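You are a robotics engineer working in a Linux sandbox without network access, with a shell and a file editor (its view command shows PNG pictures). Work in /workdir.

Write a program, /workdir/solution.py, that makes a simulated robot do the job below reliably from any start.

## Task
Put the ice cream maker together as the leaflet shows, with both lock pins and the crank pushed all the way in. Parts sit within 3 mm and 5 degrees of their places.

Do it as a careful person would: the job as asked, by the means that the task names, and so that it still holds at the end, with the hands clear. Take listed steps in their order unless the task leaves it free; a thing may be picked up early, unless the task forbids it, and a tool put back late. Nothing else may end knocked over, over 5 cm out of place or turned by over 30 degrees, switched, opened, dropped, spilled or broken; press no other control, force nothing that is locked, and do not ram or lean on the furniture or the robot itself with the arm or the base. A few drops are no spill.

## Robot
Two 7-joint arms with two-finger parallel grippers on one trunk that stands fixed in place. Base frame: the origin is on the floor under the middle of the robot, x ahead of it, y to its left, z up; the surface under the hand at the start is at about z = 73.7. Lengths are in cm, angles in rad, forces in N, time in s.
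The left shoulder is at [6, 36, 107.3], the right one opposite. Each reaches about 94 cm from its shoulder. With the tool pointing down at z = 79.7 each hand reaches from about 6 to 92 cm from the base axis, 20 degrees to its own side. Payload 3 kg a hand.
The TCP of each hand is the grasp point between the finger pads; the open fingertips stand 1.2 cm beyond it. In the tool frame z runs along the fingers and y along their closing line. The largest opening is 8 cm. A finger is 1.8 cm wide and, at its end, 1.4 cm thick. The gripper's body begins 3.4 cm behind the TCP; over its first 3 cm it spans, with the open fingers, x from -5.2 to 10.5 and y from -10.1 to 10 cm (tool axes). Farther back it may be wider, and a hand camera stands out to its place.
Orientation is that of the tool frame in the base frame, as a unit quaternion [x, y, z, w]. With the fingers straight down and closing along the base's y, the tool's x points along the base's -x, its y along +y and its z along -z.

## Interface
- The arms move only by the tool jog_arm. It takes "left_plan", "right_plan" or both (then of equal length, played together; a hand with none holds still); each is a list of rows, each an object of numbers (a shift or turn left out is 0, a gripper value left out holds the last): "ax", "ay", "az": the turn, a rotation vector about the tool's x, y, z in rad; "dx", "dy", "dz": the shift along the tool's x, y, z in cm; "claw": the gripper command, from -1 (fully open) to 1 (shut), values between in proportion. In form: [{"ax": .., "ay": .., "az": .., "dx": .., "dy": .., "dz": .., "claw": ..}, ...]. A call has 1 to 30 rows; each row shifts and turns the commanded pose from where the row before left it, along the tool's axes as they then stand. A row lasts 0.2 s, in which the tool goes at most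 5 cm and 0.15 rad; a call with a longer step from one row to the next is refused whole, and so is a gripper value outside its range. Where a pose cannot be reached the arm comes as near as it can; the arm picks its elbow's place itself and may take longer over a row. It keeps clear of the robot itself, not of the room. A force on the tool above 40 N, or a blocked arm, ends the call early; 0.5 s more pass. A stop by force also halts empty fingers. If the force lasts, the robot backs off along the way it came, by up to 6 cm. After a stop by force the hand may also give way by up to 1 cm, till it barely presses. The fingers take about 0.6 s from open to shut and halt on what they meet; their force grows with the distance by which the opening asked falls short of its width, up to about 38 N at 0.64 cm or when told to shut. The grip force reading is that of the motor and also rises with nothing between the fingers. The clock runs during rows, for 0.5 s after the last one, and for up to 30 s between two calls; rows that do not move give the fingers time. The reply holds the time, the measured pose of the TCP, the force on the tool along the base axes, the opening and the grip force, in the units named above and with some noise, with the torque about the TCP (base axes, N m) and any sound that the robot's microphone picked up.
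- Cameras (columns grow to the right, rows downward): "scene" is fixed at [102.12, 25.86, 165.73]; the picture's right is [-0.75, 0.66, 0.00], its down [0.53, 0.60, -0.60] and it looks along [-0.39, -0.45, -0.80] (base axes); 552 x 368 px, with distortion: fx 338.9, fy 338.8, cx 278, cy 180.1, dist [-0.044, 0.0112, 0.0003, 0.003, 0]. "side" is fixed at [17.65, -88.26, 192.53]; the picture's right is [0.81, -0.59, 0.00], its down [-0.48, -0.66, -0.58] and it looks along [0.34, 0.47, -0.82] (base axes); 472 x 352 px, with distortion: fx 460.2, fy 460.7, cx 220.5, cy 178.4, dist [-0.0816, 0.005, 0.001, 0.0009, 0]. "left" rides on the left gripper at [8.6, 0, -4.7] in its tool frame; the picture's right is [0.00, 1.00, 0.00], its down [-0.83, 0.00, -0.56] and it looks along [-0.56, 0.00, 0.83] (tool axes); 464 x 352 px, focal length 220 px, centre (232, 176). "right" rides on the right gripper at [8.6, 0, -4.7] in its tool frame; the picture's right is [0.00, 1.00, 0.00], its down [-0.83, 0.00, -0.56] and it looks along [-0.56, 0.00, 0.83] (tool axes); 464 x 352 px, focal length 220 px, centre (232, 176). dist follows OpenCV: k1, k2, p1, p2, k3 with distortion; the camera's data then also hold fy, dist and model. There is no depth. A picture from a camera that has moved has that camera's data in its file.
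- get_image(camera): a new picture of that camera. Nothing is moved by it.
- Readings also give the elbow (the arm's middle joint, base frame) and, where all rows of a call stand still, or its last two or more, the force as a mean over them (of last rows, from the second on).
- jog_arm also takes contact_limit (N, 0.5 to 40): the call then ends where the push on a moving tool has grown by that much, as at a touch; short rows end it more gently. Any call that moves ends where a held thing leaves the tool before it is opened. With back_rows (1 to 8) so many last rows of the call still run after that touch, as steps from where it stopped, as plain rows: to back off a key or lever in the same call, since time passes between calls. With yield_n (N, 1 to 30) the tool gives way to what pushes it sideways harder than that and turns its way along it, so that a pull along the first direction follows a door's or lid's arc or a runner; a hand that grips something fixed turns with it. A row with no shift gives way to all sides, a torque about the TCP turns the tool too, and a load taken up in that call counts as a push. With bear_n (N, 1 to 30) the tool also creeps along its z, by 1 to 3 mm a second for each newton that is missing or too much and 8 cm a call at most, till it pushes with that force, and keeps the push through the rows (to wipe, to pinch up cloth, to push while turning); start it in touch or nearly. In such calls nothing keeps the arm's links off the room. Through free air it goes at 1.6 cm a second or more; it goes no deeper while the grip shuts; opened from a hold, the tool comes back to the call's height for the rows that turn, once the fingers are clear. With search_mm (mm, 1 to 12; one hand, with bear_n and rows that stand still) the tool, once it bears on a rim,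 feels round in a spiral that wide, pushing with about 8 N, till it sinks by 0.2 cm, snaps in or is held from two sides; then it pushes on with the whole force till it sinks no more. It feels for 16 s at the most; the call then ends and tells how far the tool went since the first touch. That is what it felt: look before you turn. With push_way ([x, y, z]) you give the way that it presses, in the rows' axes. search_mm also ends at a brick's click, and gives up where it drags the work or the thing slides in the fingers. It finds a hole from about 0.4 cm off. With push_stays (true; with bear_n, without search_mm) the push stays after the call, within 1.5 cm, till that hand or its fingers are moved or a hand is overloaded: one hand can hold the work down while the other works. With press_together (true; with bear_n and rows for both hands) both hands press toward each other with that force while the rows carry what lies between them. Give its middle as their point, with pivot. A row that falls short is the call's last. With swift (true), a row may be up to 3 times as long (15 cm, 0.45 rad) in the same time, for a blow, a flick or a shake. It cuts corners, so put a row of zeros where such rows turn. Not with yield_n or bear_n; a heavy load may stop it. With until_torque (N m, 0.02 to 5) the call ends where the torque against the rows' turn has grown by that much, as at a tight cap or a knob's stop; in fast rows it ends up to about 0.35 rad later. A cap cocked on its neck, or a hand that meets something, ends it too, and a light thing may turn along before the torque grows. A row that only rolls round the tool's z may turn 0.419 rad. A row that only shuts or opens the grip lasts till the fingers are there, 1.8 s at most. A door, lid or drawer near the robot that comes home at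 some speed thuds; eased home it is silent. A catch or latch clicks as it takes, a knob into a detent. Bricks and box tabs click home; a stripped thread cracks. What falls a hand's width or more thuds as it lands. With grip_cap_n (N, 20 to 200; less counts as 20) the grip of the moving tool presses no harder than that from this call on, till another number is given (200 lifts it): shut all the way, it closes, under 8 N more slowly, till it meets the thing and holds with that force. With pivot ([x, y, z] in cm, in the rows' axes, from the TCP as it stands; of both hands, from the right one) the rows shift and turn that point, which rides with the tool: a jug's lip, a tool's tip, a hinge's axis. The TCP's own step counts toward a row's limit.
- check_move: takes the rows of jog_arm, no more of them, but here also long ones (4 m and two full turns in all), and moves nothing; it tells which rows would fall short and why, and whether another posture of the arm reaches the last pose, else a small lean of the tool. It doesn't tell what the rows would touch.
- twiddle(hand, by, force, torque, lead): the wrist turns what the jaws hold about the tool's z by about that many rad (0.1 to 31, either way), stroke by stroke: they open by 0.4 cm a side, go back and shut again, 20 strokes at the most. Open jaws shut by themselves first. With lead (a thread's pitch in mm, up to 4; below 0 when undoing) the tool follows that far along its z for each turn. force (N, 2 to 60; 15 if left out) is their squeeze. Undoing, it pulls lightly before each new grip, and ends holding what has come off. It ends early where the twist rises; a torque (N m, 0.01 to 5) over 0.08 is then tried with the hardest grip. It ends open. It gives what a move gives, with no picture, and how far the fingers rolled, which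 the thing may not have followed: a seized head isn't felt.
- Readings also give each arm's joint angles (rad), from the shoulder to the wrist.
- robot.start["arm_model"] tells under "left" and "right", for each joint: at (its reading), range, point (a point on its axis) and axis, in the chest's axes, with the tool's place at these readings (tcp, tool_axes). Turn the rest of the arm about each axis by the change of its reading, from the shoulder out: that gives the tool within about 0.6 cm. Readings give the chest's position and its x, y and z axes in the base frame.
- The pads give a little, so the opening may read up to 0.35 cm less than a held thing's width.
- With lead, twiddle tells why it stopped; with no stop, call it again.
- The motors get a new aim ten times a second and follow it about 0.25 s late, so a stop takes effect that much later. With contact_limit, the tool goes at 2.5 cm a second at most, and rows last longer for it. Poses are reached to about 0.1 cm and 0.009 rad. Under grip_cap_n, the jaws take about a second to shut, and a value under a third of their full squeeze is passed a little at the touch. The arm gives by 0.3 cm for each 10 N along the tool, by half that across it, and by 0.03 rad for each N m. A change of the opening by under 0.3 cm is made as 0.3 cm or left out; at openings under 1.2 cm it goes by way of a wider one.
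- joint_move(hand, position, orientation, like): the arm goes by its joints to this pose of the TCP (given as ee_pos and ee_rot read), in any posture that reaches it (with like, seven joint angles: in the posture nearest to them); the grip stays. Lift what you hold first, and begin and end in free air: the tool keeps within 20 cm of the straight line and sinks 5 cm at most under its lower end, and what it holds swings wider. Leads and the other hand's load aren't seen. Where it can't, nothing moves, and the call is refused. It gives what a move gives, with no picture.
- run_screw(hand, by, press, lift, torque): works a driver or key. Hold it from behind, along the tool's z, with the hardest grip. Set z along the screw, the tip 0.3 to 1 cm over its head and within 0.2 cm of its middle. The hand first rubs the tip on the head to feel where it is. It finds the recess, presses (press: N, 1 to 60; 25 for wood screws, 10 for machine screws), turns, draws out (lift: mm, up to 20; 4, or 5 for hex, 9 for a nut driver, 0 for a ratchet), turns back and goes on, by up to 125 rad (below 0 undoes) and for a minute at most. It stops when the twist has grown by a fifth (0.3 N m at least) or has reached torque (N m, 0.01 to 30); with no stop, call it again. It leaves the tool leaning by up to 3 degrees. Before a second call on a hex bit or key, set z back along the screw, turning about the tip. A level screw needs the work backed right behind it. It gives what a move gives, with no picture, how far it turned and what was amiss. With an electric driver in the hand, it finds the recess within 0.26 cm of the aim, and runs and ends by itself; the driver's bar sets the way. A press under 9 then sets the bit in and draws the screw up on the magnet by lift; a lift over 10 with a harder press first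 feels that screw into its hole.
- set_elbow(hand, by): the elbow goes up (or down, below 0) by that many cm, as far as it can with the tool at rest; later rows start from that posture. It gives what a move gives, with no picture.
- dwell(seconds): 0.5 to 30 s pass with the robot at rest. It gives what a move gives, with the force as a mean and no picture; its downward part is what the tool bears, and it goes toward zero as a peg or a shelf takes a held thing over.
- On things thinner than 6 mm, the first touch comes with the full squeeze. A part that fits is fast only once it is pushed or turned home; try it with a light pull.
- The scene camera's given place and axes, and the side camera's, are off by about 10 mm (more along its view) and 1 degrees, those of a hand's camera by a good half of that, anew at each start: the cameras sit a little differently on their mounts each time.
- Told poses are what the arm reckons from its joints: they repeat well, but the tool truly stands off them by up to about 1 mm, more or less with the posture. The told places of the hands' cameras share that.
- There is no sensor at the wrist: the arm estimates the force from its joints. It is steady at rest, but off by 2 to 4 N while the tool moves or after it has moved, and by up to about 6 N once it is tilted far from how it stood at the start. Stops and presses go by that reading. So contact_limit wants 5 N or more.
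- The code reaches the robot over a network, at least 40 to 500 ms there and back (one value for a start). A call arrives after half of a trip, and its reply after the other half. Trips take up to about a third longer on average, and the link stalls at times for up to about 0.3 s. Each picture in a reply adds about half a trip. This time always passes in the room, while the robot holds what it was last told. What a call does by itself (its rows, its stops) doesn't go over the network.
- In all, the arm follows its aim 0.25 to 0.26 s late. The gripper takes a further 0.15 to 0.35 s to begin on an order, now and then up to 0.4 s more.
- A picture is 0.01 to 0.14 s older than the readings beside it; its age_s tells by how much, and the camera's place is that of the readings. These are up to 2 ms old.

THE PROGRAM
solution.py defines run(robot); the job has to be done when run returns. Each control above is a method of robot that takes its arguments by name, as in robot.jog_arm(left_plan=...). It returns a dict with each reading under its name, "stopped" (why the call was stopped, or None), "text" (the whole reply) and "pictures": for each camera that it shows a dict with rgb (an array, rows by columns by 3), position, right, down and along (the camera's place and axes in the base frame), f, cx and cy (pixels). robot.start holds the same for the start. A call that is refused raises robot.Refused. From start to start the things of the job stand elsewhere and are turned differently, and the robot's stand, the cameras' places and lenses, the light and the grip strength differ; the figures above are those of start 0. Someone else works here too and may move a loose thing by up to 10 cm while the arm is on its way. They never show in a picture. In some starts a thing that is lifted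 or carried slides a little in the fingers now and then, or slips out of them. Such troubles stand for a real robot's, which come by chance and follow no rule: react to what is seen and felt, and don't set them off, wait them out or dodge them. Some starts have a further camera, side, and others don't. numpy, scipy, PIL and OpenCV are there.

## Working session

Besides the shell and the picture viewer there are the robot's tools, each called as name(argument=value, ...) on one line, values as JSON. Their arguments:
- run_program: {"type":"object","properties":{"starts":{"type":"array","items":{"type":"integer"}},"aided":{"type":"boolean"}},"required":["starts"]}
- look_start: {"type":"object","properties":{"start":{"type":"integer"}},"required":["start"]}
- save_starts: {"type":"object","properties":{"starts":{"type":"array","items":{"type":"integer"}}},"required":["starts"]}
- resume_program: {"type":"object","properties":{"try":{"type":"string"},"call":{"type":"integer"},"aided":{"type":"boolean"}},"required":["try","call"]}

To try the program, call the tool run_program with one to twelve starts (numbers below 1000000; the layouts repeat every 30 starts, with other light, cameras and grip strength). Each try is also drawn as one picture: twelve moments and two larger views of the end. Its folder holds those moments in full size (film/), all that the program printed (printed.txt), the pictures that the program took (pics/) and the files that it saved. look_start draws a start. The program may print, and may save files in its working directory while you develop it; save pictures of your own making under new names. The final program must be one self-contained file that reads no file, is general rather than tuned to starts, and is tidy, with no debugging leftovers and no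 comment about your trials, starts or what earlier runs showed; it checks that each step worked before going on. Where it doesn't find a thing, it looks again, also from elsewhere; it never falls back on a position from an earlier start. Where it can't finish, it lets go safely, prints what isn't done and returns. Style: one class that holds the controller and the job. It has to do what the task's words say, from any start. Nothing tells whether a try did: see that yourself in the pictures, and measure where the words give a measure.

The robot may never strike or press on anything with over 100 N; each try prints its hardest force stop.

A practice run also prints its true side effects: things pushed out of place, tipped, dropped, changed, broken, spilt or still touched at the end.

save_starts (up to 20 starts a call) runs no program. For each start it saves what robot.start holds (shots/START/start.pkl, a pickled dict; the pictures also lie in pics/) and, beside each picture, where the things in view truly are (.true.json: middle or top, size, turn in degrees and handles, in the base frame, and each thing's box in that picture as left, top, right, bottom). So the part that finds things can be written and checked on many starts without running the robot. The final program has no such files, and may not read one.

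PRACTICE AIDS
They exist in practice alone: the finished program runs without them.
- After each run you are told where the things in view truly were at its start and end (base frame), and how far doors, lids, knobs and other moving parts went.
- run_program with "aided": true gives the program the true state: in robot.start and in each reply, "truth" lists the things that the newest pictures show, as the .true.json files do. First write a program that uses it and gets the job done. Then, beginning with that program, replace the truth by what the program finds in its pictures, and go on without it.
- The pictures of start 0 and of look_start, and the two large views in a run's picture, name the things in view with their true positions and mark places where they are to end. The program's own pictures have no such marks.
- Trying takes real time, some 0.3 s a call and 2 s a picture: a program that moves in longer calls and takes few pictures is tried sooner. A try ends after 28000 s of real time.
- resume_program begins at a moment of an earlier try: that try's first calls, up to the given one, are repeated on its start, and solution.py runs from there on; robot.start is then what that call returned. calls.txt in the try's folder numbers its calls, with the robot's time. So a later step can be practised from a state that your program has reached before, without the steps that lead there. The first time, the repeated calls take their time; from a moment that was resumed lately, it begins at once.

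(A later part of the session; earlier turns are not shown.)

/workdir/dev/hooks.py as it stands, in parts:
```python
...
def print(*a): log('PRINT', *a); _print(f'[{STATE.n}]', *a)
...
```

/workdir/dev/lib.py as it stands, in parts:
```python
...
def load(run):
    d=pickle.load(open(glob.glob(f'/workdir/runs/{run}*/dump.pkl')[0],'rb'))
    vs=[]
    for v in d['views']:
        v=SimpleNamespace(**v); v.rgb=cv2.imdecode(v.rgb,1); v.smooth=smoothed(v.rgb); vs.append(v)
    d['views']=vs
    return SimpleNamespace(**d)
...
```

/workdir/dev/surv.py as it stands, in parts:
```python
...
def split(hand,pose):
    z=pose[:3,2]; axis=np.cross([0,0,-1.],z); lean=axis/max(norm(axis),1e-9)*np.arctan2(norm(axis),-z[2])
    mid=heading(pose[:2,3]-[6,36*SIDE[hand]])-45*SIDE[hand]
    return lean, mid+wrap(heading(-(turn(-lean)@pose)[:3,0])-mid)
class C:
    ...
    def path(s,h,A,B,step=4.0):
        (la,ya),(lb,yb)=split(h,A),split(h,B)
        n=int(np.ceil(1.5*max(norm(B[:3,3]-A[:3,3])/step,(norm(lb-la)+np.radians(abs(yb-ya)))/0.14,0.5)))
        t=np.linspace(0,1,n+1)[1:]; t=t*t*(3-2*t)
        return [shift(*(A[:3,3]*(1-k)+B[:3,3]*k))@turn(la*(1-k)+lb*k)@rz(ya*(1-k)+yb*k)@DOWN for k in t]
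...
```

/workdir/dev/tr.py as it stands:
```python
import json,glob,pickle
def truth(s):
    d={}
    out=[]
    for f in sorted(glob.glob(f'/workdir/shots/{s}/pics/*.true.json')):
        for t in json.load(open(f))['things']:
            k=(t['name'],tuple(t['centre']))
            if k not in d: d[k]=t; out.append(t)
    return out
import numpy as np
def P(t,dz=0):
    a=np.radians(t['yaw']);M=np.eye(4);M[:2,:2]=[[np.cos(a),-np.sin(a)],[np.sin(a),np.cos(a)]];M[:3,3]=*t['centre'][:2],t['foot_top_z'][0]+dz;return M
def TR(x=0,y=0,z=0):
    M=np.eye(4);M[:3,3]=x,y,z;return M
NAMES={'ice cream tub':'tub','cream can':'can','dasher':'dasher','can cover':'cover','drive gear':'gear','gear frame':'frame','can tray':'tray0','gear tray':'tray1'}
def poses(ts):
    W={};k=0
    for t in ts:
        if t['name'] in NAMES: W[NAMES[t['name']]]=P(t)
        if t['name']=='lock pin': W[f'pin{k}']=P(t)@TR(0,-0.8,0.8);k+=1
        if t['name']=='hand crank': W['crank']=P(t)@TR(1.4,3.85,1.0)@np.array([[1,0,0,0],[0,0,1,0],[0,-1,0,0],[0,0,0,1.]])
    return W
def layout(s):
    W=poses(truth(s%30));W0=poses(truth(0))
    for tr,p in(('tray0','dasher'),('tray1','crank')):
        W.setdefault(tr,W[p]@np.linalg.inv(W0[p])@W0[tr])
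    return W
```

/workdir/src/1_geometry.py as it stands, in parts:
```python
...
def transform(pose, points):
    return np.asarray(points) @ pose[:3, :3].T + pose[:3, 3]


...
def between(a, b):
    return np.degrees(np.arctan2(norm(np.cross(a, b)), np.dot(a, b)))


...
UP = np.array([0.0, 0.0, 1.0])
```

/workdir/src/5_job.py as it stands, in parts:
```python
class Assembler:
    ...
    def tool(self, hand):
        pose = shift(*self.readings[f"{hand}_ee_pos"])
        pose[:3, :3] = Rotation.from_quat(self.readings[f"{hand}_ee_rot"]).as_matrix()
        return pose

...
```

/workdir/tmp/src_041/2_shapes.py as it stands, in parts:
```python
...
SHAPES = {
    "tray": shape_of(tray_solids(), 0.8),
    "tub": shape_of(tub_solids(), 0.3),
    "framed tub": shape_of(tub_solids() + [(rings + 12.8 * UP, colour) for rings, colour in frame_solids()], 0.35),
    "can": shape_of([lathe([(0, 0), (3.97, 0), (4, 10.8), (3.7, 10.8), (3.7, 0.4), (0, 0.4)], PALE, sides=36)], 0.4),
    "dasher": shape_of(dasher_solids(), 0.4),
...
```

View /workdir/tmp/a.png

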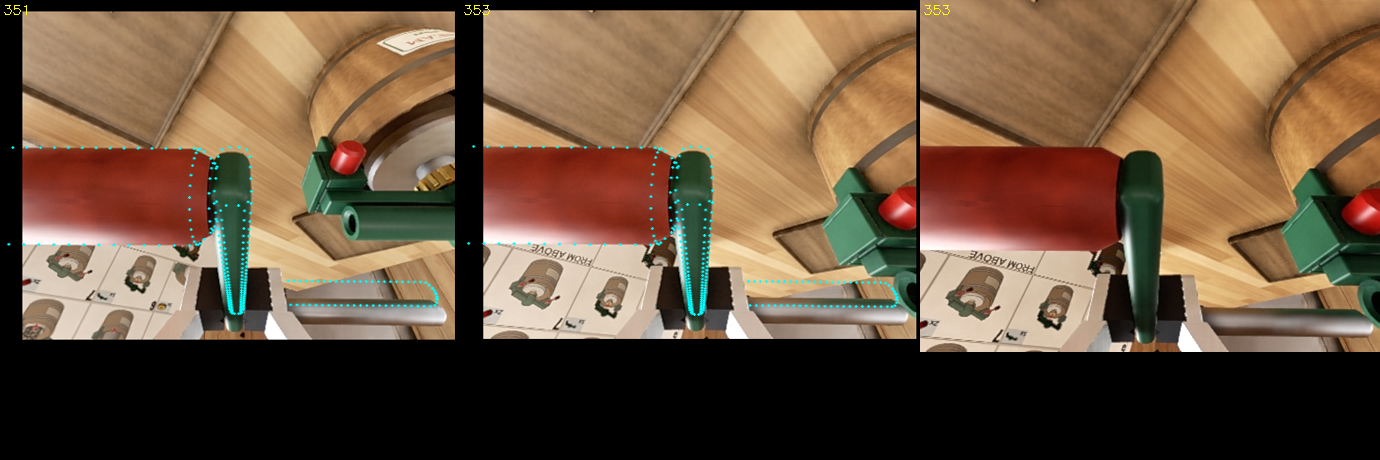

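```bash
cd /workdir/dev; cat heldset.py hv.py; cat ../src/3_vision.py
```

```text
from lib import *
import re
out=[]
for r in sorted(glob.glob('/workdir/runs/0[1-9]*/dump.pkl')):
    run=r.split('/')[-2]
    if run[:3]<'033': continue
    d=load(run); L=open(r.replace('dump.pkl','log.txt')).read()
    picks=[int(n) for n in re.findall(r'\[(\d+)\]\s+grip ',L)]
    logged={int(n):np.array(p.split(),float) for n,p in re.findall(r'\[(\d+)\]\s+held .*inhand \[([^\]]*)\]',L)}
    widths={int(n):float(w) for n,w in re.findall(r'\[(\d+)\]\s+\. [lr] .*? w ([\d.]+) ',L)}
    g={}
    for f in d.fits:
        if f['by']=='fit_from' or (f['held'] and kind_of(f['held'])==f['kind'] and f['n'] in logged): g.setdefault(f['n'],[]).append(f)
    seqs={}
    for n,fs in g.items():
        v=d.views[fs[0]['views'][0]]; v.blind=v.blind[:2*len(FINGER.triangles)]; v.smooth=None; v.rgb=cv2.imencode('.png',v.rgb)[1] if v.rgb.ndim==3 else v.rgb
        old=min(fs,key=lambda f:norm((inv(v.tool)@f['out'][0])[:3,3]-logged[n]))['out']
        seqs.setdefault(max([0]+[p for p in picks if p<n]),[]).append(dict(n=n,kind=fs[0]['kind'],view=v,start=inv(v.tool)@fs[0]['pose'],old=old,run=run,w=widths[max(k for k in widths if k<n)]))
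    out+=[s for s in seqs.values() if s[0]['kind'] in sys.argv[1:]]
pickle.dump(out,open('/workdir/tmp/held.pkl','wb')); print(len(out),sum(map(len,out)))
# hv.py kinds 'old=>new;;old=>new' ... : variants of see_held
from lib import *
import textwrap
S=pickle.load(open('/workdir/tmp/held.pkl','rb'))
src=open('/workdir/src/5_job.py').read(); src=textwrap.dedent(src[src.index('    def see_held'):src.index("    # ------------------------------------------------------------ the tub's place")])
def tilt(k,p): return min(between(p[:3,1],UP),between(-p[:3,1],UP)) if k=='crank' else between(p[:3,2],UP)
for k in sys.argv[1].split(','):
  for var in sys.argv[2:]:
    code=open(var).read() if var.endswith('.py') else src
    for e in filter(None,var.split(';;')) if not var.endswith('.py') else []:
        a,b=e.split('=>'); assert a in code,a; code=code.replace(a,b.replace('\\n','\n'))
    exec(code); R={}; bad=[]; t00=time.time()
    for seq in S:
        s=seq[0]
        if s['kind']!=k or (k=='frame' and s['w']<3 and s['w']>1.6) or len(seq)<3 or (os.environ.get('TUBE') and s['w']>3): continue
        t0=versus(k,s['old'][0],[s['view']])[1]
        if t0 is None or k=='frame' and t0['tilt']>25 or s['run']+str(s['n'])=='028_start232226': continue
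        if os.environ.get('TUBE'): print('\n  ',s['run'],s['n'],inv(s['start'])[:3,3],s['start'][0,0].round(),end=': ')
        key='tube' if k=='frame' and s['w']<3 else 'all'
        j=Assembler.__new__(Assembler); j.held=SimpleNamespace(name=k,hand='left',pose=s['start'],share=0.6,gap=4.1 if s['w']>3 else 2.2,seen=False)
        for i,x in enumerate(seq):
            v=SimpleNamespace(**vars(x['view'])); v.rgb=cv2.imdecode(v.rgb,1); v.smooth=smoothed(v.rgb); j.picture=lambda h:v; j.opening=lambda h:x['w']
            see_held(j); j.held.seen=True; p=v.tool@j.held.pose
            e,tt=versus(k,p,[v])
            if tt is None or norm(versus(k,x['old'][0],[v])[0])>3 or i==0: continue
            r=[wrap(heading(p[:,0])-tt['yaw']) if k in('frame','pin') else 0,abs(tilt(k,p)-min(tt['tilt'],180-tt['tilt']))*(k!='pin'),norm(e[:2]),abs(e[2])]; R.setdefault(key,[]).append(r); i==3 and R.setdefault('last',[]).append(r)
            if os.environ.get('TUBE'): print('%.1f/%.1f/%.2f/s%.2f'%(*r[:3],j.held.share),end=' ')
            if abs(r[0])>1.5*(1+3*(k=='pin')) or r[1]>3 or r[2]>0.3 or r[3]>0.3: bad.append(f"{s['run'][:3]}/{s['run'][-3:]}:{x['n']}"); (i==3 and os.environ.get('V')) and print('     ',bad[-1],e,np.round(r[:2],1),round(j.held.share,2),j.held.pose[:3,3])
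    print(k,var[-60:])
    for key,r in sorted(R.items()): print('   ',key,len(r),'rms',np.sqrt((np.array(r)**2).mean(0)),'med',np.median(np.abs(r),0))
    print('    bad',len(bad),*bad[:12],round(time.time()-t00),'s',flush=True)


# ---------------------------------------------------------------- seeing

MOUNT = shift(8.6, 0, -4.7) @ ry(-34.28) @ rz(90)
# By colour: how far its edges are where they seem, and how surely it shows (metal mirrors the room).
EDGE_WEIGHT = np.array([0.3, 1, 1, 1, 1, 0.3, 0])
TINT_WEIGHT = np.array([0, 0.9, 0.9, 0.35, 0.3, 0, 0])


def smoothed(rgb):
    """A picture with its grain evened out and, if the lens is soft, its edges steepened."""
    fine, coarse = (cv2.GaussianBlur(rgb.astype(np.float32), (0, 0), sigma) for sigma in (0.6, 1.5))
    steep, gentle = (np.hypot(*np.gradient(cv2.cvtColor(image, cv2.COLOR_RGB2GRAY))) for image in (fine, coarse))
    edges = gentle >= np.percentile(gentle, 99)
    sharpness = steep[edges].sum() / (gentle[edges].sum() + 1)
    return (fine + 1.5 * float(ramp(sharpness, 1.58, 1.36)) * (fine - coarse)).clip(0)


def make_view(picture, tool, opening, correction):
    """A hand camera's picture with its pose, the tool's pose and the fingers that stand in it."""
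    told = shift(*picture["position"])
    told[:3, :3] = Rotation.from_matrix(np.array([picture[k] for k in ("right", "down", "along")]).T).as_matrix()
    rgb = np.ascontiguousarray(picture["rgb"], np.uint8)
    return SimpleNamespace(
        rgb=rgb, smooth=smoothed(rgb), told=told, tool=tool,
        pose=told @ correction, f=picture["f"], centre=np.array([picture["cx"], picture["cy"]]) - 0.5,
        blind=np.concatenate([transform(tool @ rz(a) @ shift(y=opening / 2), FINGER.triangles) for a in (0, 180)]))


def shrunk(view, factor):
    if factor <= 1:
        return view
    rgb = cv2.resize(view.rgb, None, fx=1 / factor, fy=1 / factor, interpolation=cv2.INTER_AREA)
    return SimpleNamespace(**dict(vars(view), rgb=rgb, smooth=smoothed(rgb), f=view.f / factor,
                                  centre=(view.centre + 0.5) / factor - 0.5))


def project(view, points):
    local = transform(inv(view.pose), points)
    return local[..., :2] / np.maximum(local[..., 2:], 0.01) * view.f + view.centre


def in_picture(view, pixels, margin=3):
    return ((pixels > margin) & (pixels < np.array(view.rgb.shape[1::-1]) - 1 - margin)).all(-1)


def sample(image, pixels, mode=cv2.INTER_LINEAR):
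    return cv2.remap(image, pixels.astype(np.float32), None, mode, borderMode=cv2.BORDER_REPLICATE)


def open_mask(view):
    """1 where the picture shows the room rather than the fingers."""
    mask = np.ones(view.rgb.shape[:2], np.uint8)
    for corners in project(view, view.blind):
        cv2.fillConvexPoly(mask, np.round(corners).astype(np.int32), 0)
    return cv2.erode(mask, np.ones((7, 7), np.uint8), borderValue=0)


def tints(rgb):
    """How much each pixel looks like each of the colours, from 0 to 1."""
    r, g, b = np.moveaxis(rgb, -1, 0)
    green = ramp((g - r) / (g + r + 20), -0.01, 0.1)
    red = ramp((r - 2 * g + b) / (r + 30), 0.14, 0.3)
    pale = ramp((r - b) / (r + b + 10), 0.26, 0.12) * ramp(g, 25, 60) * (1 - green)
    brass = ramp((g - b) / (g + b + 20), 0.2, 0.36) * (1 - green) * (1 - red)
    return np.stack([0 * r, green, red, pale, brass, pale, 0 * r], -1)


def first_hits(triangles, points):
    """For rays from the origin to points: the point's distance over that of the first triangle met, and which."""
    a, b, c = np.moveaxis(triangles, 1, 0)
    volume = (a * np.cross(b, c)).sum(1)
    front = np.flatnonzero(volume < -1e-7)
    shares = [points.astype(np.float32) @ (np.cross(p[front], q[front]) / volume[front, None]).astype(np.float32).T
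              for p, q in ((b, c), (c, a), (a, b))]
    nearness = sum(shares) * (np.minimum.reduce(shares) > -1e-5)
    return nearness.max(1), front[nearness.argmax(1)]


def visible_marks(shape, pose, eye, blind):
    """The marks that an eye sees of a shape, with the colours on their two sides and their weights."""
    points = transform(pose, shape.points) - eye
    facing = np.einsum("nkj,nj->nk", shape.normals @ pose[:3, :3].T, points) < 0
    outline = facing[:, 0] != facing[:, 1]
    kept = np.flatnonzero(outline | (shape.crease & facing[:, 0]))
    triangles = np.concatenate([transform(pose, shape.triangles), blind]) - eye
    colours = np.concatenate([shape.colours, np.full(len(blind), FOREIGN)])
    distance = norm(points, axis=1)
    kept = kept[(first_hits(triangles, points[kept])[0] - 1) * distance[kept] < 0.05]
    tangents = shape.tangents[kept] @ pose[:3, :3].T
    across = np.cross(unit(points[kept]), tangents)
    sides = []
    for sign in (-1, 1):
        nearness, which = first_hits(triangles, points[kept] + sign * unit(across) * distance[kept, None] / 220)
        sides.append(np.where(nearness > 0, colours[which], PLAIN))
    weights = shape.lengths[kept] * norm(across, axis=1) * EDGE_WEIGHT[np.array(sides)].max(0)
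    weights *= np.where(sides[0] != sides[1], 1, np.where(outline[kept], 0.7, 0.4))
    return points[kept] + eye, tangents, np.transpose(sides), weights


def measure_edges(shape, pose, view, blind, offsets):
    """For each mark seen: its place, its pixels per cm of motion, its weight and the edge strength across it."""
    blind = np.concatenate([view.blind, *blind])
    points, tangents, sides, weights = visible_marks(shape, pose, view.pose[:3, 3], blind)
    seen = in_picture(view, project(view, points)) & (weights > 0)
    if not seen.any():
        return None
    points, tangents, sides, weights = points[seen], tangents[seen], sides[seen], weights[seen]
    pixels = project(view, points)
    along = unit(project(view, points + 0.01 * tangents) - pixels)
    across = along[:, ::-1] * [-1, 1]
    gains = np.stack([((project(view, points + step) - pixels) * across).sum(1) * 100 for step in np.eye(3) / 100], 1)
    line = pixels[:, None] + offsets[:, None] * across[:, None]

    def band(aside, ahead):
        return sample(view.smooth, line + (aside * across + ahead * along)[:, None], cv2.INTER_CUBIC).clip(0)

    a, b, c, d = band(-0.7, -0.9), band(-0.7, 0.9), band(0.7, -0.9), band(0.7, 0.9)
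    step, slant = norm(c + d - a - b, axis=2) / 2.8, norm(b + d - a - c, axis=2) / 3.6
    trust = step ** 2 / (step ** 2 + (3 * slant) ** 2 + (2.5 + 0.015 * norm(a + d, axis=2)) ** 2)
    before, after = tints(band(-1.5, 0)), tints(band(1.5, 0))
    rows = np.arange(len(points))
    for colour, inside, outside in ((sides[:, 0], before, after), (sides[:, 1], after, before)):
        bounded = (sides[:, 0] != sides[:, 1]) & (sides.max(1) != FOREIGN)
        likeness = ramp(inside[rows, :, colour] - 0.6 * outside[rows, :, colour] * bounded[:, None], 0, 0.6)
        trust *= 1 - TINT_WEIGHT[colour, None] * (1 - likeness)
    return points, gains, weights * np.minimum(norm(gains, axis=1), 12), step, trust


def fit(shape, pose, views, axes, spread, blind=(), reach=8):
    """Moves a shape till its edges lie on those in the views.

    spread tells how far it may be off along and (in degrees) about the given axes, reach how many pixels.
    Gives the pose and the share of its edges that the views confirm.
    """
    spread = np.r_[spread[:3], np.radians(spread[3:])] + 1e-6
    local, x, share = inv(axes) @ pose, np.zeros(6), 0.0
    dice = np.random.default_rng(0)
    for width in (reach, (reach + 3) / 2, 3, 2.5):
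        offsets = np.arange(-width, width + 0.1, 0.5)
        found = [edges for edges in (measure_edges(shape, pose, view, blind, offsets) for view in views) if edges]
        if not found:
            return pose, 0.0
        points, gains, weights, step, trust = map(np.concatenate, zip(*found))
        gains = gains @ axes[:3, :3]
        slope = np.c_[gains, np.cross(transform(inv(axes), points) - x[:3], gains)] * spread
        left, mid, right = step[:, :-2], step[:, 1:-1], step[:, 2:]
        peaks = trust[:, 1:-1] * ((mid > left) & (mid >= right))
        places = offsets[1:-1] + 0.25 * ((right - left) / np.maximum(2 * mid - left - right, 1e-6)).clip(-1, 1)
        prior, change = x / spread, np.zeros(6)
        if width > 3:
            table = np.pad(gaussian_filter1d(peaks, 1.8, axis=1, mode="constant"), ((0, 0), (1, 1))) * 4.5
            stiffness = slope.T @ (slope * weights[:, None]) / weights.sum()
            for pixels in (width / 2, width / 3, width / 5, 0.7):
                trials = dice.multivariate_normal(change, inv(np.eye(6) + 2 * stiffness / pixels ** 2), 250)
                trials[0] = change
                cells = np.round((slope @ trials.T + width) * 2).astype(int).clip(0, len(offsets) - 1)
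                merit = weights @ np.take_along_axis(table, cells, 1) / weights.sum()
                change = trials[np.argmax(merit - 0.004 * ((prior + trials) ** 2).sum(1))]
        for blur in (1.0, 1.0, 0.8, 0.8, 0.6, 0.6, 0.5, 0.5, 0.5):
            misses = places - (slope @ change)[:, None]
            belief = peaks * np.exp(-0.5 * (misses / blur) ** 2)
            belief *= (weights / (belief.sum(1) + 0.25))[:, None]
            change = np.linalg.solve(slope.T @ (slope * belief.sum(1)[:, None]) + 6 * np.eye(6),
                                     slope.T @ (belief * places).sum(1) - 6 * prior)
        share = weights @ (peaks * np.exp(-0.5 * misses ** 2)).max(1) / (weights.sum() + 10)
        x += change * spread
        pose = axes @ shift(*x[:3]) @ turn(x[3:]) @ local
    return pose, share


def plan_layer(views, masks, grid, height):
    """The views laid on a level grid at a height: mean edge strength in eight directions, then mean tints."""
    total, count = 0, np.float32(0.5)
    directions = np.float32(arc(1, np.arange(8) * 45))
    for view, mask in zip(views, masks):
        pixels = project(view, grid + height * UP)
        seen = sample(mask, pixels).astype(np.float32)[..., None]
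        image = sample(view.smooth, pixels)
        dx, dy = (cv2.Sobel(np.log(image + 30), -1, *order) / 8 for order in ((0, 1), (1, 0)))
        edge = np.stack([(dx * dx - dy * dy).sum(2), 2 * (dx * dy).sum(2)], 2)
        edge /= norm(edge, axis=2, keepdims=True) + 0.06 ** 2
        total += seen * np.concatenate([cv2.GaussianBlur(edge, (0, 0), 0.6) @ directions.T, tints(image)], 2)
        count = count + seen
    return np.ascontiguousarray(np.moveaxis(total / count, 2, 0))


def search(shape, rest, period, views, low, high, count):
    """Likely poses of a shape that lies as in the pose rest, turned any way, between two corners of the table."""
    cell = max(0.25, shape.radius / 40)
    rest = shift(*-transform(rest, shape.middle)[:2]) @ rest
    overhead = rest[2, 3] * UP + [0.01, 0.02, 80]
    points, tangents, sides, weights = visible_marks(shape, rest, overhead, np.zeros((0, 3, 3)))
    chosen = np.searchsorted(np.cumsum(weights) / weights.sum(), (np.arange(120) + 0.5) / 120)
    border = int(shape.radius / cell) + 4
    xs, ys = (np.arange(a - border * cell, b + border * cell, cell) for a, b in zip(low, high))
    grid = np.stack([*np.meshgrid(xs, ys, indexing="ij"), np.zeros((len(xs), len(ys)))], 2)
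    masks = [open_mask(view) for view in views]
    heights = np.round(points[:, 2] * 2) / 2

    def window(layer, point):
        i, j = np.round(point[:2] / cell).astype(int) + border
        return layer[i:i + len(xs) - 2 * border, j:j + len(ys) - 2 * border]

    yaws = np.arange(0, period or 1, min(12, np.degrees(1.5 * cell / shape.radius)))
    scores = np.zeros((len(yaws), len(xs) - 2 * border, len(ys) - 2 * border), np.float32)
    for height in set(heights[chosen]):
        layer, level = plan_layer(views, masks, grid, height), chosen[heights[chosen] == height]
        for score, yaw in zip(scores, yaws):
            normals = transform(rz(yaw - 90), unit(tangents[level] * [1, 1, 0]))
            for spot, normal, (before, after) in zip(transform(rz(yaw), points[level]), normals, sides[level]):
                score += window(layer[round(heading(normal) / 22.5) % 8], spot)
                for colour, other, aside in ((before, after, -0.3 * normal), (after, before, 0.3 * normal)):
                    if colour != PLAIN:
                        score += 0.5 * window(layer[8 + colour], spot + aside)
                        if other != colour:
                            score -= 0.3 * window(layer[8 + colour], spot - 2 * aside)
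    best = scores.max(0)
    tops = sorted(zip(*np.nonzero(best == maximum_filter(best, 7))), key=lambda top: -best[top])[:count]
    return [shift(xs[i + border], ys[j + border]) @ rz(yaws[scores[:, i, j].argmax()]) @ rest for i, j in tops]


def label_evidence(view, tub):
    """Above 0 where a view shows the bright label on the tub's -y side, below 0 where it shows bare wood there."""
    wood, label = (3.3, 8.8), (4.8, 6, 7.2)
    spots = np.array([[(x, y, z) for x, y in arc(6.8 + 0.078 * z, range(-114, -65, 4))] for z in wood + label])
    facing = (unit(transform(inv(tub), view.pose[:3, 3]) - spots[3]) * unit(spots[3] * [1, 1, 0])).sum(1)
    pixels = project(view, transform(tub, spots))
    brightness = np.log(sample(view.smooth, pixels)[..., 1:].sum(2) + 20)
    contrast = brightness[2:].mean(0) - brightness[:2].mean(0)
    return sample(open_mask(view), pixels).min(0) * ramp(facing, 0.2, 0.5) @ (2 * ramp(contrast, 0.1, 0.45) - 1)


def match_features(views):
    """Rows of two views' numbers and the directions, each in its camera, of a spot that both show."""
    sift, found, rows = cv2.SIFT_create(contrastThreshold=0.01, enable_precise_upscale=True), [], []
    for view in views:
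        mask = cv2.erode(open_mask(view), np.ones((31, 31), np.uint8))
        keys, codes = sift.detectAndCompute(cv2.cvtColor(view.rgb, cv2.COLOR_RGB2GRAY), mask)
        small = np.array([key.size < 8 for key in keys])
        rays = np.array([[*(key.pt - view.centre) / view.f, 1] for key in keys])
        found.append((rays[small], np.sqrt(codes / codes.sum(1, keepdims=True))[small]))
    for i, j in combinations(range(len(views)), 2):
        rows += [[i, j, *found[i][0][best.queryIdx], *found[j][0][best.trainIdx]]
                 for best, second in cv2.BFMatcher().knnMatch(found[i][1], found[j][1], k=2)
                 if best.distance < 0.7 * second.distance]
    return np.array(rows)


def find_tcp(views, mount):
    """Where the camera has the point midway between the wide open pads."""
    views = [SimpleNamespace(**dict(vars(view), pose=mount, blind=view.blind[:0])) for view in views]
    fits = [fit(PADS, shift(z=z), views, SAME, (0.3, 0.3, 0.3, 0, 0, 0)) for z in np.arange(-1.2, 1.3, 0.6)]
    return transform(inv(mount), max(fits, key=lambda result: result[1])[0][:3, 3])


def calibrate(views):
    """How the camera truly sits against its told pose, and the spots of the room that showed this."""
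    told, matches = np.array([view.told for view in views]), match_features(views)

    def rays(correction, rows):
        one, two = (told @ correction)[rows[:, :2].astype(int).T]
        return (one[:, :3, 3], two[:, :3, 3] - one[:, :3, 3],
                unit(np.einsum("nij,nj->ni", one[:, :3, :3], rows[:, 2:5])),
                unit(np.einsum("nij,nj->ni", two[:, :3, :3], rows[:, 5:8])))

    def misses(correction, rows):
        _, base, a, b = rays(correction, rows)
        across_a, across_b = np.cross(base, a), np.cross(base, b)
        return views[0].f * (a * across_b).sum(1) / np.hypot(norm(across_a, axis=1), norm(across_b, axis=1))

    def solve(model, x):
        for gate, scale in ((20, 3), (5, 1), (2, 0.5)):
            rows = matches[abs(misses(model(x), matches)) < gate]
            x = least_squares(lambda y: misses(model(y), rows), x, loss="cauchy", f_scale=scale, x_scale="jac").x
        return model(x)

    mount = np.mean([inv(view.tool) @ view.told for view in views], axis=0)
    tcp = find_tcp(views, mount @ solve(lambda x: shift(*x[:3]) @ turn(x[3:]), np.zeros(6)))
    correction = solve(lambda x: shift(*inv(mount)[:3, 3]) @ turn(x) @ shift(*-tcp), np.zeros(3))
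    origin, base, a, b = rays(correction, matches[abs(misses(correction, matches)) < 0.6])
    across = np.cross(a, b)
    depth = (np.cross(base, b) * across).sum(1) / (across ** 2).sum(1)
    return correction, (origin + a * depth[:, None])[(norm(across, axis=1) > 0.15) & (depth > 10)]
```

```bash
cd /workdir/dev; rm -rf ../runs/047_start392/dump.pkl; python3 heldset.py crank
OLD='starts = [shift(*k * ray) @ held.pose @ rx(a) for k, a in product((0, -0.5, 0.5), (0, -3, 3))]'
N1='starts = [shift(*k * ray) @ held.pose @ shift(z=-7.5) @ rx(a) @ shift(z=7.5) for k, a in product((0, -0.5, 0.5), (0, -4, 4, -8, 8))]'
(OMP_NUM_THREADS=1 V=1 python3 hv.py crank '' "$OLD=>$N1" > ../tmp/h1.txt 2>&1 &
OMP_NUM_THREADS=1 V=1 python3 hv.py crank "$OLD=>$N1;;1 + 1.6 *=>1 + 0.3 *" > ../tmp/h2.txt 2>&1; wait); cat ../tmp/h1.txt ../tmp/h2.txt
```

```text
79 397
      033/250:409 [ 0.13  0.19 -0.44] [0.  1.2] 0.51 [-1.99  0.45  1.27]
      034/256:375 [ 0.12  0.38 -0.55] [0.  4.9] 0.42 [-2.17  0.49  1.25]
      040/275:422 [ 0.07  0.25 -0.3 ] [0.  1.2] 0.46 [-1.63  0.42  1.4 ]
      042/311:407 [0.09 0.07 0.17] [0.  3.2] 0.4 [-1.78  0.3  -0.14]
      042/347:434 [ 0.19  0.24 -0.27] [0. 1.] 0.39 [-1.98  0.37  0.91]
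      044/366:349 [ 0.07  0.15 -0.33] [0.  2.1] 0.43 [-1.91  0.4   0.85]
      044/368:427 [ 0.34 -0.06 -0.2 ] [0.  0.5] 0.43 [-2.14  0.07  1.74]
      046/383:353 [-0.08  0.03 -0.41] [0.  5.4] 0.38 [-1.58  0.36  1.26]
crank 
    all 318 rms [0.   1.94 0.26 0.17] med [0.   0.51 0.11 0.08]
    last 79 rms [0.   1.21 0.14 0.15] med [0.   0.51 0.11 0.08]
    bad 34 033/250:405 033/250:407 033/250:409 033/250:413 034/256:371 034/256:373 034/256:375 034/256:378 039/264:419 040/275:422 040/275:433 042/311:403 101 s
      033/250:409 [ 0.13  0.19 -0.43] [0.  1.3] 0.5 [-1.99  0.45  1.26]
      033/252:357 [-0.17  0.15 -0.19] [0.  3.5] 0.47 [-1.58  0.45  1.25]
      033/255:463 [ 0.22  0.28 -0.41] [0.  1.2] 0.44 [-2.    0.36  1.13]
      034/256:375 [ 0.12  0.38 -0.55] [0.  4.8] 0.42 [-2.16  0.49  1.26]
      034/258:344 [-0.1   0.28 -0.34] [0.  1.3] 0.39 [-1.81  0.49  1.29]
      034/262:367 [-0.11 -0.04 -0.49] [0.  2.2] 0.55 [-1.61  0.35  1.53]
      040/273:536 [ 0.22  0.3  -0.26] [0.  1.4] 0.35 [-2.03  0.48  0.92]
      040/275:422 [ 0.07  0.25 -0.3 ] [0.  1.2] 0.46 [-1.63  0.42  1.4 ]
      041/311:465 [0.03 0.04 0.15] [0.  3.5] 0.48 [-1.79  0.19  0.05]
      042/310:537 [-0.06  0.   -0.38] [0.  0.2] 0.43 [-1.63  0.33  1.47]
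      044/362:382 [-0.26 -0.25  0.31] [0.  2.7] 0.47 [-1.45  0.41  0.67]
      044/366:349 [ 0.07  0.15 -0.33] [0.  2.1] 0.43 [-1.91  0.4   0.85]
      045/369:467 [-0.13 -0.   -0.47] [0.  7.5] 0.52 [-1.44  0.4   1.52]
      045/372:373 [-0.31 -0.24  0.43] [0.  4.5] 0.36 [-1.43  0.31  0.49]
      045/374:350 [-0.    0.05 -0.41] [0.  3.6] 0.48 [-1.71  0.32  1.38]
crank 7.5) for k, a in product((0, -0.5, 0.5), (0, -4, 4, -8, 8))]
    all 318 rms [0.   2.17 0.26 0.23] med [0.   0.65 0.12 0.11]
    last 79 rms [0.   1.65 0.16 0.2 ] med [0.   0.54 0.11 0.1 ]
    bad 65 033/250:405 033/250:407 033/250:409 033/250:413 033/252:357 033/255:459 033/255:461 033/255:463 033/255:468 034/256:371 034/256:373 034/256:375 137 s
      033/249:385 [-0.02  0.14 -0.72] [0.  5.8] 0.4 [-1.51  0.47  2.32]
      033/250:409 [ 0.13  0.19 -0.43] [0.  1.3] 0.5 [-1.99  0.45  1.26]
      033/255:463 [ 0.22  0.28 -0.41] [0.  1.2] 0.44 [-2.    0.36  1.13]
      034/256:375 [ 0.12  0.38 -0.55] [0.  4.8] 0.42 [-2.16  0.49  1.26]
      034/258:344 [-0.1   0.28 -0.34] [0.  1.3] 0.39 [-1.81  0.49  1.29]
      034/262:367 [-0.31 -0.29  0.43] [0.  0.1] 0.51 [-1.4   0.35  0.35]
      040/270:419 [ 0.09 -0.14 -0.63] [0.  6.2] 0.5 [-1.46  0.21  1.79]
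      040/273:536 [ 0.22  0.3  -0.26] [0.  1.4] 0.35 [-2.03  0.48  0.92]
      041/309:412 [-0.06  0.03 -0.37] [0.  4.3] 0.44 [-1.65  0.39  1.23]
      042/347:434 [ 0.13  0.18 -0.71] [0.  5.7] 0.37 [-1.72  0.37  1.91]
      043/355:380 [-0.01  0.04 -0.52] [0. 5.] 0.5 [-1.61  0.21  1.66]
      044/362:382 [-0.26 -0.25  0.31] [0.  2.7] 0.47 [-1.45  0.41  0.67]
      044/366:349 [ 0.07  0.15 -0.33] [0.  2.1] 0.43 [-1.92  0.4   0.86]
      044/368:427 [ 0.22 -0.02 -0.67] [0. 7.] 0.41 [-1.71  0.24  2.71]
      045/369:467 [-0.13 -0.   -0.47] [0.  7.5] 0.52 [-1.44  0.4   1.52]
crank ct((0, -0.5, 0.5), (0, -4, 4, -8, 8))];;1 + 1.6 *=>1 + 0.3 *
    all 318 rms [0.   2.41 0.23 0.25] med [0.   0.67 0.12 0.11]
    last 79 rms [0.   2.1  0.16 0.24] med [0.   0.55 0.1  0.1 ]
    bad 75 033/249:383 033/249:385 033/249:388 033/250:405 033/250:407 033/250:409 033/250:413 033/255:459 033/255:461 033/255:463 033/255:468 034/256:371 150 s
```

```bash
cd /workdir/dev; cat > ../tmp/t1.py <<'EOF'
import sys; sys.path.insert(0,'/workdir/dev')
from lib import *
S=pickle.load(open('/workdir/tmp/held.pkl','rb'))
print([t for t in S[0][0]['view'].truth if t['name']=='hand crank'])
for seq in S:
    s=seq[0]
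    if len(seq)<4 or s['w']>1: continue
    o=[]
    for x in seq[:4]:
        v=x['view']; t=[t for t in v.truth or [] if t['name']=='hand crank']
        if not t: continue
        t=t[0]; p=v.tool@s['start']
        e=transform(inv(v.tool),t['centre'])-transform(s['start'],SHAPES['crank'].middle)
        tl=min(between(p[:3,1],UP),between(-p[:3,1],UP))
        o.append('%5.2f %5.2f %3.0f'%(e[0],e[2],min(t['tilt'],180-t['tilt'])-tl))
    print(s['run'][:3],s['run'][-3:],s['start'][:3,3].round(1),' | '.join(o))
EOF
python3 ../tmp/t1.py
```

```text
[{'name': 'hand crank', 'centre': [73.4, -30.4, 96.1], 'size': [15.0, 9.3, 2.0], 'yaw': -75.0, 'tilt': 0, 'foot_top_z': [95.0, 97.1]}]
033 249 [-1.6  0.3  0.8]  0.02  0.25  -2 |  0.03  0.26  -1 |  0.02  0.27  -2 | -0.05  0.25   2
033 250 [-1.7  0.3  0.8] -0.12  0.12  -1 | -0.08  0.16  -1 | -0.12  0.19   1 | -0.15  0.07   1
033 251 [-1.7  0.3  0.8]  0.04  0.04  -0 |  0.04  0.02   0 | -0.02  0.04  -0 |  0.01  0.01   0
033 252 [-1.7  0.3  0.8]  0.00  0.06  -1 |  0.02  0.11  -1 | -0.03  0.09  -1 |  0.04  0.10  -1
033 253 [-1.6  0.2  0.8]  0.03  0.31  -0 |  0.07  0.26   0 |  0.08  0.28   0 |  0.07  0.23   1
033 254 [-1.7  0.3  0.8] -0.08 -0.01  -1 | -0.04 -0.00   0 | -0.00  0.05  -1 | -0.06 -0.03   1
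033 255 [-1.6  0.3  0.9] -0.11 -0.05  -1 | -0.07 -0.04  -1 | -0.14 -0.08  -2 | -0.11 -0.09   1
034 256 [-1.6  0.3  0.8] -0.17  0.03  -1 | -0.18  0.05   1 | -0.20 -0.01   1 | -0.20  0.05   1
034 257 [-1.7  0.3  0.8] -0.06  0.03  -0 | -0.05 -0.03  -0 | -0.10  0.08  -0 | -0.01  0.04   0
034 258 [-1.6  0.3  0.9] -0.07  0.19  -1 | -0.02  0.18   0 | -0.14  0.17   0 | -0.10  0.14   1
034 259 [-1.6  0.4  0.9] -0.11 -0.01  -1 | -0.11 -0.00  -0 | -0.03  0.05  -0 | -0.06 -0.03   1
034 261 [-1.6  0.3  0.8] -0.01 -0.00  -1 | -0.05 -0.01   0 | -0.03  0.04  -0 |  0.06 -0.04   0
034 262 [-1.7  0.2  0.8] -0.02  0.13   3 | -0.07  0.16  -3 |  0.00  0.23  -4 | -0.07  0.32  -3
034 263 [-1.7  0.3  0.8] -0.03  0.24  -1 | -0.03  0.19  -1 | -0.04  0.16  -0 | -0.00  0.18  -0
038 260 [-1.5  0.4  1. ] -0.03  0.13  -1 | -0.05  0.14  -0 | -0.09  0.06   0 | -0.07  0.12   0
039 264 [-1.7  0.3  0.8] -0.05  0.19  -1 | -0.13  0.22   0 | -0.13  0.26   1 | -0.15  0.12   1
039 265 [-1.6  0.3  0.8] -0.03 -0.02  -1 | -0.13 -0.15  -1 | -0.03 -0.09  -1 | -0.04 -0.09  -1
039 266 [-1.6  0.4  0.8] -0.01 -0.10  -1 |  0.09  0.17   3 |  0.02  0.14   2 | -0.00  0.14  -4
039 267 [-1.6  0.3  0.7] -0.12 -0.03  -1 | -0.13  0.05  -1 | -0.05  0.07  -1 | -0.18 -0.03  -1
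039 268 [-1.7  0.3  0.7]  0.01  0.10  -2 | -0.08  0.08  -2 |  0.03  0.10  -0 | -0.06  0.17  -1
039 269 [-1.6  0.3  0.8] -0.16  0.05  -0 | -0.09  0.06  -1 | -0.12  0.05  -0 | -0.12  0.05  -0
039 271 [-1.4  0.3  1.2] -0.20 -0.04  -0 | -0.17 -0.08   0 | -0.16 -0.04   0 | -0.15 -0.08   0
039 290 [-1.5  0.4  1.1] -0.09  0.24  -2 | -0.07  0.23  -3 | -0.16  0.20  -1 | -0.15  0.23  -1
040 270 [-1.6  0.3  0.8] -0.16  0.09  -1 | -0.13  0.10  -1 | -0.10  0.08  -0 | -0.12 -0.01   0
040 272 [-1.6  0.3  0.8] -0.08  0.21  -2 | -0.04  0.23   2 | -0.08  0.23   2 | -0.03  0.31   2
040 273 [-1.7  0.3  0.8] -0.15 -0.01  -2 | -0.10  0.02   0 | -0.09 -0.00   0 | -0.02  0.01   1
040 274 [-1.4  0.3  1.1] -0.01  0.01  -1 | -0.03  0.00  -0 | -0.07 -0.02  -0 | -0.04 -0.08   0
040 275 [-1.4  0.3  1.2] -0.13 -0.12  -1 | -0.13 -0.12  -2 | -0.14 -0.14  -1 | -0.13 -0.14  -2
040 276 [-1.7  0.3  0.8] -0.06 -0.02  -0 | -0.03 -0.05   1 | -0.10  0.04  -0 | -0.10 -0.02   1
040 277 [-1.7  0.4  0.8] -0.07 -0.02  -0 | -0.11  0.17   2 | -0.03  0.16  -5 | -0.04  0.17  -5
040 278 [-1.6  0.3  0.8] -0.09 -0.00  -1 | -0.06  0.00  -1 | -0.14 -0.00  -0 | -0.18 -0.01  -2
041 309 [-1.7  0.3  0.9] -0.12 -0.24  -3 | -0.14 -0.13  -0 | -0.07 -0.09  -2 | -0.07 -0.16  -2
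041 311 [-1.6  0.4  0.9] -0.08 -0.26  -3 | -0.11 -0.07  -3 | -0.11 -0.08  -3 | -0.10 -0.18  -2
041 312 [-1.6  0.3  0.8] -0.10  0.16  -1 | -0.15  0.12  -1 | -0.12  0.14  -1 | -0.15  0.10   0
041 313 [-1.6  0.4  0.8] -0.00 -0.02  -1 |  0.02  0.04  -1 |  0.02  0.01  -0 | -0.01 -0.06  -1
041 314 [-1.7  0.3  0.8] -0.04 -0.02  -0 | -0.10 -0.03  -1 | -0.04 -0.01  -1 | -0.06 -0.04  -0
041 315 [-1.6  0.3  0.9] -0.17  0.10  -1 | -0.20  0.08  -1 | -0.17  0.06  -0 | -0.18  0.11   0
042 310 [-1.6  0.4  0.8] -0.10  0.01  -1 | -0.11  0.21   3 | -0.10  0.18   3 | -0.12  0.21   1
042 311 [-1.6  0.4  0.8] -0.07 -0.09  -2 | -0.06  0.02  -1 | -0.08 -0.01  -2 |  0.02  0.06  -3
042 320 [-1.4  0.3  1.3] -0.21 -0.20  -2 | -0.10 -0.27  -1 | -0.19 -0.15  -2 | -0.17 -0.25  -1
042 331 [-1.5  0.3  1.1] -0.02  0.02  -1 | -0.02 -0.03   0 | -0.05 -0.07   0 | -0.04 -0.04   0
042 335 [-1.4  0.4  1.2]  0.22  0.38  -1 |  0.19  0.29   1 |  0.18  0.34   2 |  0.22  0.24   1
042 347 [-1.7  0.3  0.8]  0.06  0.07  -0 |  0.03  0.05   1 | -0.02  0.09   1 |  0.01  0.03  -0
042 348 [-1.7  0.3  0.7] -0.08 -0.06  -0 | -0.11 -0.07  -1 | -0.08 -0.02  -0 | -0.07 -0.06  -0
042 350 [-1.7  0.3  0.8] -0.08  0.02  -0 | -0.03  0.10   0 | -0.05  0.01   0 | -0.08 -0.01   1
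043 351 [-1.7  0.3  0.9]  0.04  0.31  -4 | -0.06  0.27  -2 | -0.02  0.31  -3 | -0.01  0.34  -1
043 352 [-1.7  0.3  0.3] -0.14  0.34   1 | -0.02  0.33  -0 | -0.11  0.38   0 | -0.03  0.26  -1
043 353 [-1.7  0.3  0.8] -0.12  0.05  -0 | -0.12  0.10  -1 | -0.12  0.09  -1 | -0.05  0.12  -1
043 354 [-1.6  0.3  0.8] -0.06 -0.07  -1 | -0.11 -0.03   0 | -0.08 -0.08   1 | -0.05  0.04   0
043 355 [-1.6  0.4  0.8] -0.19  0.02  -1 | -0.15  0.04  -0 | -0.23  0.01  -1 | -0.13 -0.00  -0
043 356 [-1.7  0.3  0.8] -0.08  0.05  -1 |  0.05  0.06  -0 | -0.04  0.02  -1 |  0.00  0.04  -1
043 357 [-1.7  0.3  0.8] -0.16  0.09  -1 | -0.08  0.05  -1 | -0.15  0.11  -1 | -0.16  0.09   0
043 358 [-1.6  0.3  0.8] -0.06 -0.04  -1 | -0.06 -0.05  -1 | -0.01 -0.03  -1 | -0.01 -0.07  -1
044 359 [-1.8  0.4  0.4] -0.07 -0.04  -2 | -0.07 -0.04  -0 | -0.15 -0.12  -1 | -0.10 -0.12  -1
044 360 [-1.6  0.3  0.8] -0.06 -0.10  -1 |  0.01 -0.07  -1 | -0.03  0.11   2 |  0.01 -0.01   1
044 362 [-1.6  0.3  0.8] -0.11  0.08  -1 | -0.16  0.27   3 | -0.17  0.28  -3 | -0.13  0.22  -4
044 363 [-1.7  0.3  0.7]  0.02  0.21  -1 |  0.04  0.21   0 |  0.03  0.20   0 | -0.03  0.15  -0
044 364 [-1.6  0.3  0.7] -0.03  0.12  -1 |  0.01  0.17   0 |  0.02  0.10   0 |  0.05  0.08   0
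044 366 [-1.6  0.4  0.7] -0.12  0.02  -0 | -0.09  0.01   0 | -0.11  0.04  -0 | -0.15 -0.09   0
044 367 [-1.6  0.3  0.9] -0.01  0.25  -1 |  0.03  0.26  -0 |  0.04  0.26  -0 |  0.00  0.17   0
044 368 [-1.7  0.4  0.8] -0.08 -0.04  -1 | -0.09 -0.02   0 | -0.15 -0.00   1 | -0.10 -0.01   1
044 368 [-1.4  0.3  1.7] -0.55 -0.12  -1 | -0.47 -0.12  -1 | -0.49 -0.10  -1 | -0.50 -0.13  -0
045 369 [-1.6  0.4  1. ] -0.10 -0.19  -3 | -0.11 -0.24  -3 | -0.08 -0.25  -3 | -0.06 -0.18  -4
045 372 [-1.6  0.3  0.8] -0.18  0.05  -1 | -0.14  0.22   3 | -0.11  0.44  -1 | -0.15  0.47 -10
045 373 [-1.7  0.3  0.7]  0.01  0.04  -1 | -0.04  0.26   4 | -0.05  0.26  -5 | -0.03  0.12  -5
045 374 [-1.7  0.3  0.7] -0.11  0.16  -1 | -0.11  0.14  -1 | -0.08  0.34   2 | -0.08  0.29   4
045 375 [-1.6  0.3  0.8] -0.07  0.00  -1 | -0.09 -0.09   0 | -0.20  0.03   0 | -0.11 -0.13   0
045 376 [-1.6  0.2  0.8] -0.13 -0.00  -0 | -0.10  0.01   0 | -0.10 -0.02   0 | -0.10 -0.12  -0
045 379 [-1.6  0.4  0.8]  0.00  0.11  -2 |  0.01  0.13   4 | -0.04  0.13   4 |  0.07  0.22   2
045 380 [-1.5  0.4  1.2] -0.36  0.11  -1 | -0.33  0.30   1 | -0.30  0.25  -4 | -0.36  0.21  -5
046 383 [-1.6  0.3  1. ] -0.08 -0.26  -3 | -0.11 -0.27   2 | -0.14 -0.25   3 | -0.09 -0.22   4
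046 383 [-1.4  0.3  1.3] -0.99  0.27  -1 | -0.96  0.28  -1 | -0.96  0.23  -0 | -0.93  0.21  -1
046 387 [-1.7  0.3  0.4] -0.08  0.23  -3 | -0.10  0.28   3 | -0.10  0.18   2 | -0.10  0.23  -2
046 392 [-1.7  0.3  0.7] -0.08  0.27  -2 | -0.02  0.25   1 | -0.09  0.22  -2 | -0.06  0.22  -2
046 398 [-1.6  0.3  0.8] -0.06  0.01  -2 | -0.15 -0.01  -2 | -0.12  0.00  -1 | -0.13  0.01  -2
046 400 [-1.7  0.3  0.7] -0.10  0.00  -0 | -0.10  0.05   0 | -0.12  0.02   0 | -0.10 -0.00   1
046 405 [-1.6  0.3  0.8] -0.12 -0.18  -0 | -0.15 -0.13   1 | -0.11 -0.01   2 | -0.14  0.06  -0
046 410 [-1.7  0.4  0.7] -0.11  0.02  -1 | -0.09  0.24   3 | -0.16  0.21  -4 | -0.11  0.16  -3
046 416 [-1.7  0.3  0.8] -0.03  0.21  -1 |  0.01  0.35  -2 | -0.07  0.27  -2 | -0.00  0.27  -1
```

```bash
cd /workdir/dev; cat > ../tmp/t2.py <<'EOF'
import sys; sys.path.insert(0,'/workdir/dev')
from lib import *
S=[s for s in pickle.load(open('/workdir/tmp/held.pkl','rb')) if len(s)>=4 and s[0]['w']<1]
bad='033/250 034/256 040/275 042/347 044/366 044/368 046/383 033/255 034/258 034/262 040/273 042/310 044/362 045/369 045/372 045/374 033/249 040/270 043/355'.split()
ims=[]
for seq in S:
    s=seq[3]; k=s['run'][:3]+'/'+s['run'][-3:]
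    if k in bad:
        im=cv2.imdecode(s['view'].rgb,1)[220:352,190:464,::-1]; im=cv2.resize(im,None,fx=1.5,fy=1.5,interpolation=cv2.INTER_CUBIC); cv2.putText(im,k,(300,14),0,0.45,(0,255,255),1); ims.append(im)
cv2.imwrite('/workdir/tmp/a.png',np.vstack([np.hstack(ims[i:i+4]) for i in range(0,20,4)]))
EOF
python3 ../tmp/t2.py
```

```text
(no output)
```

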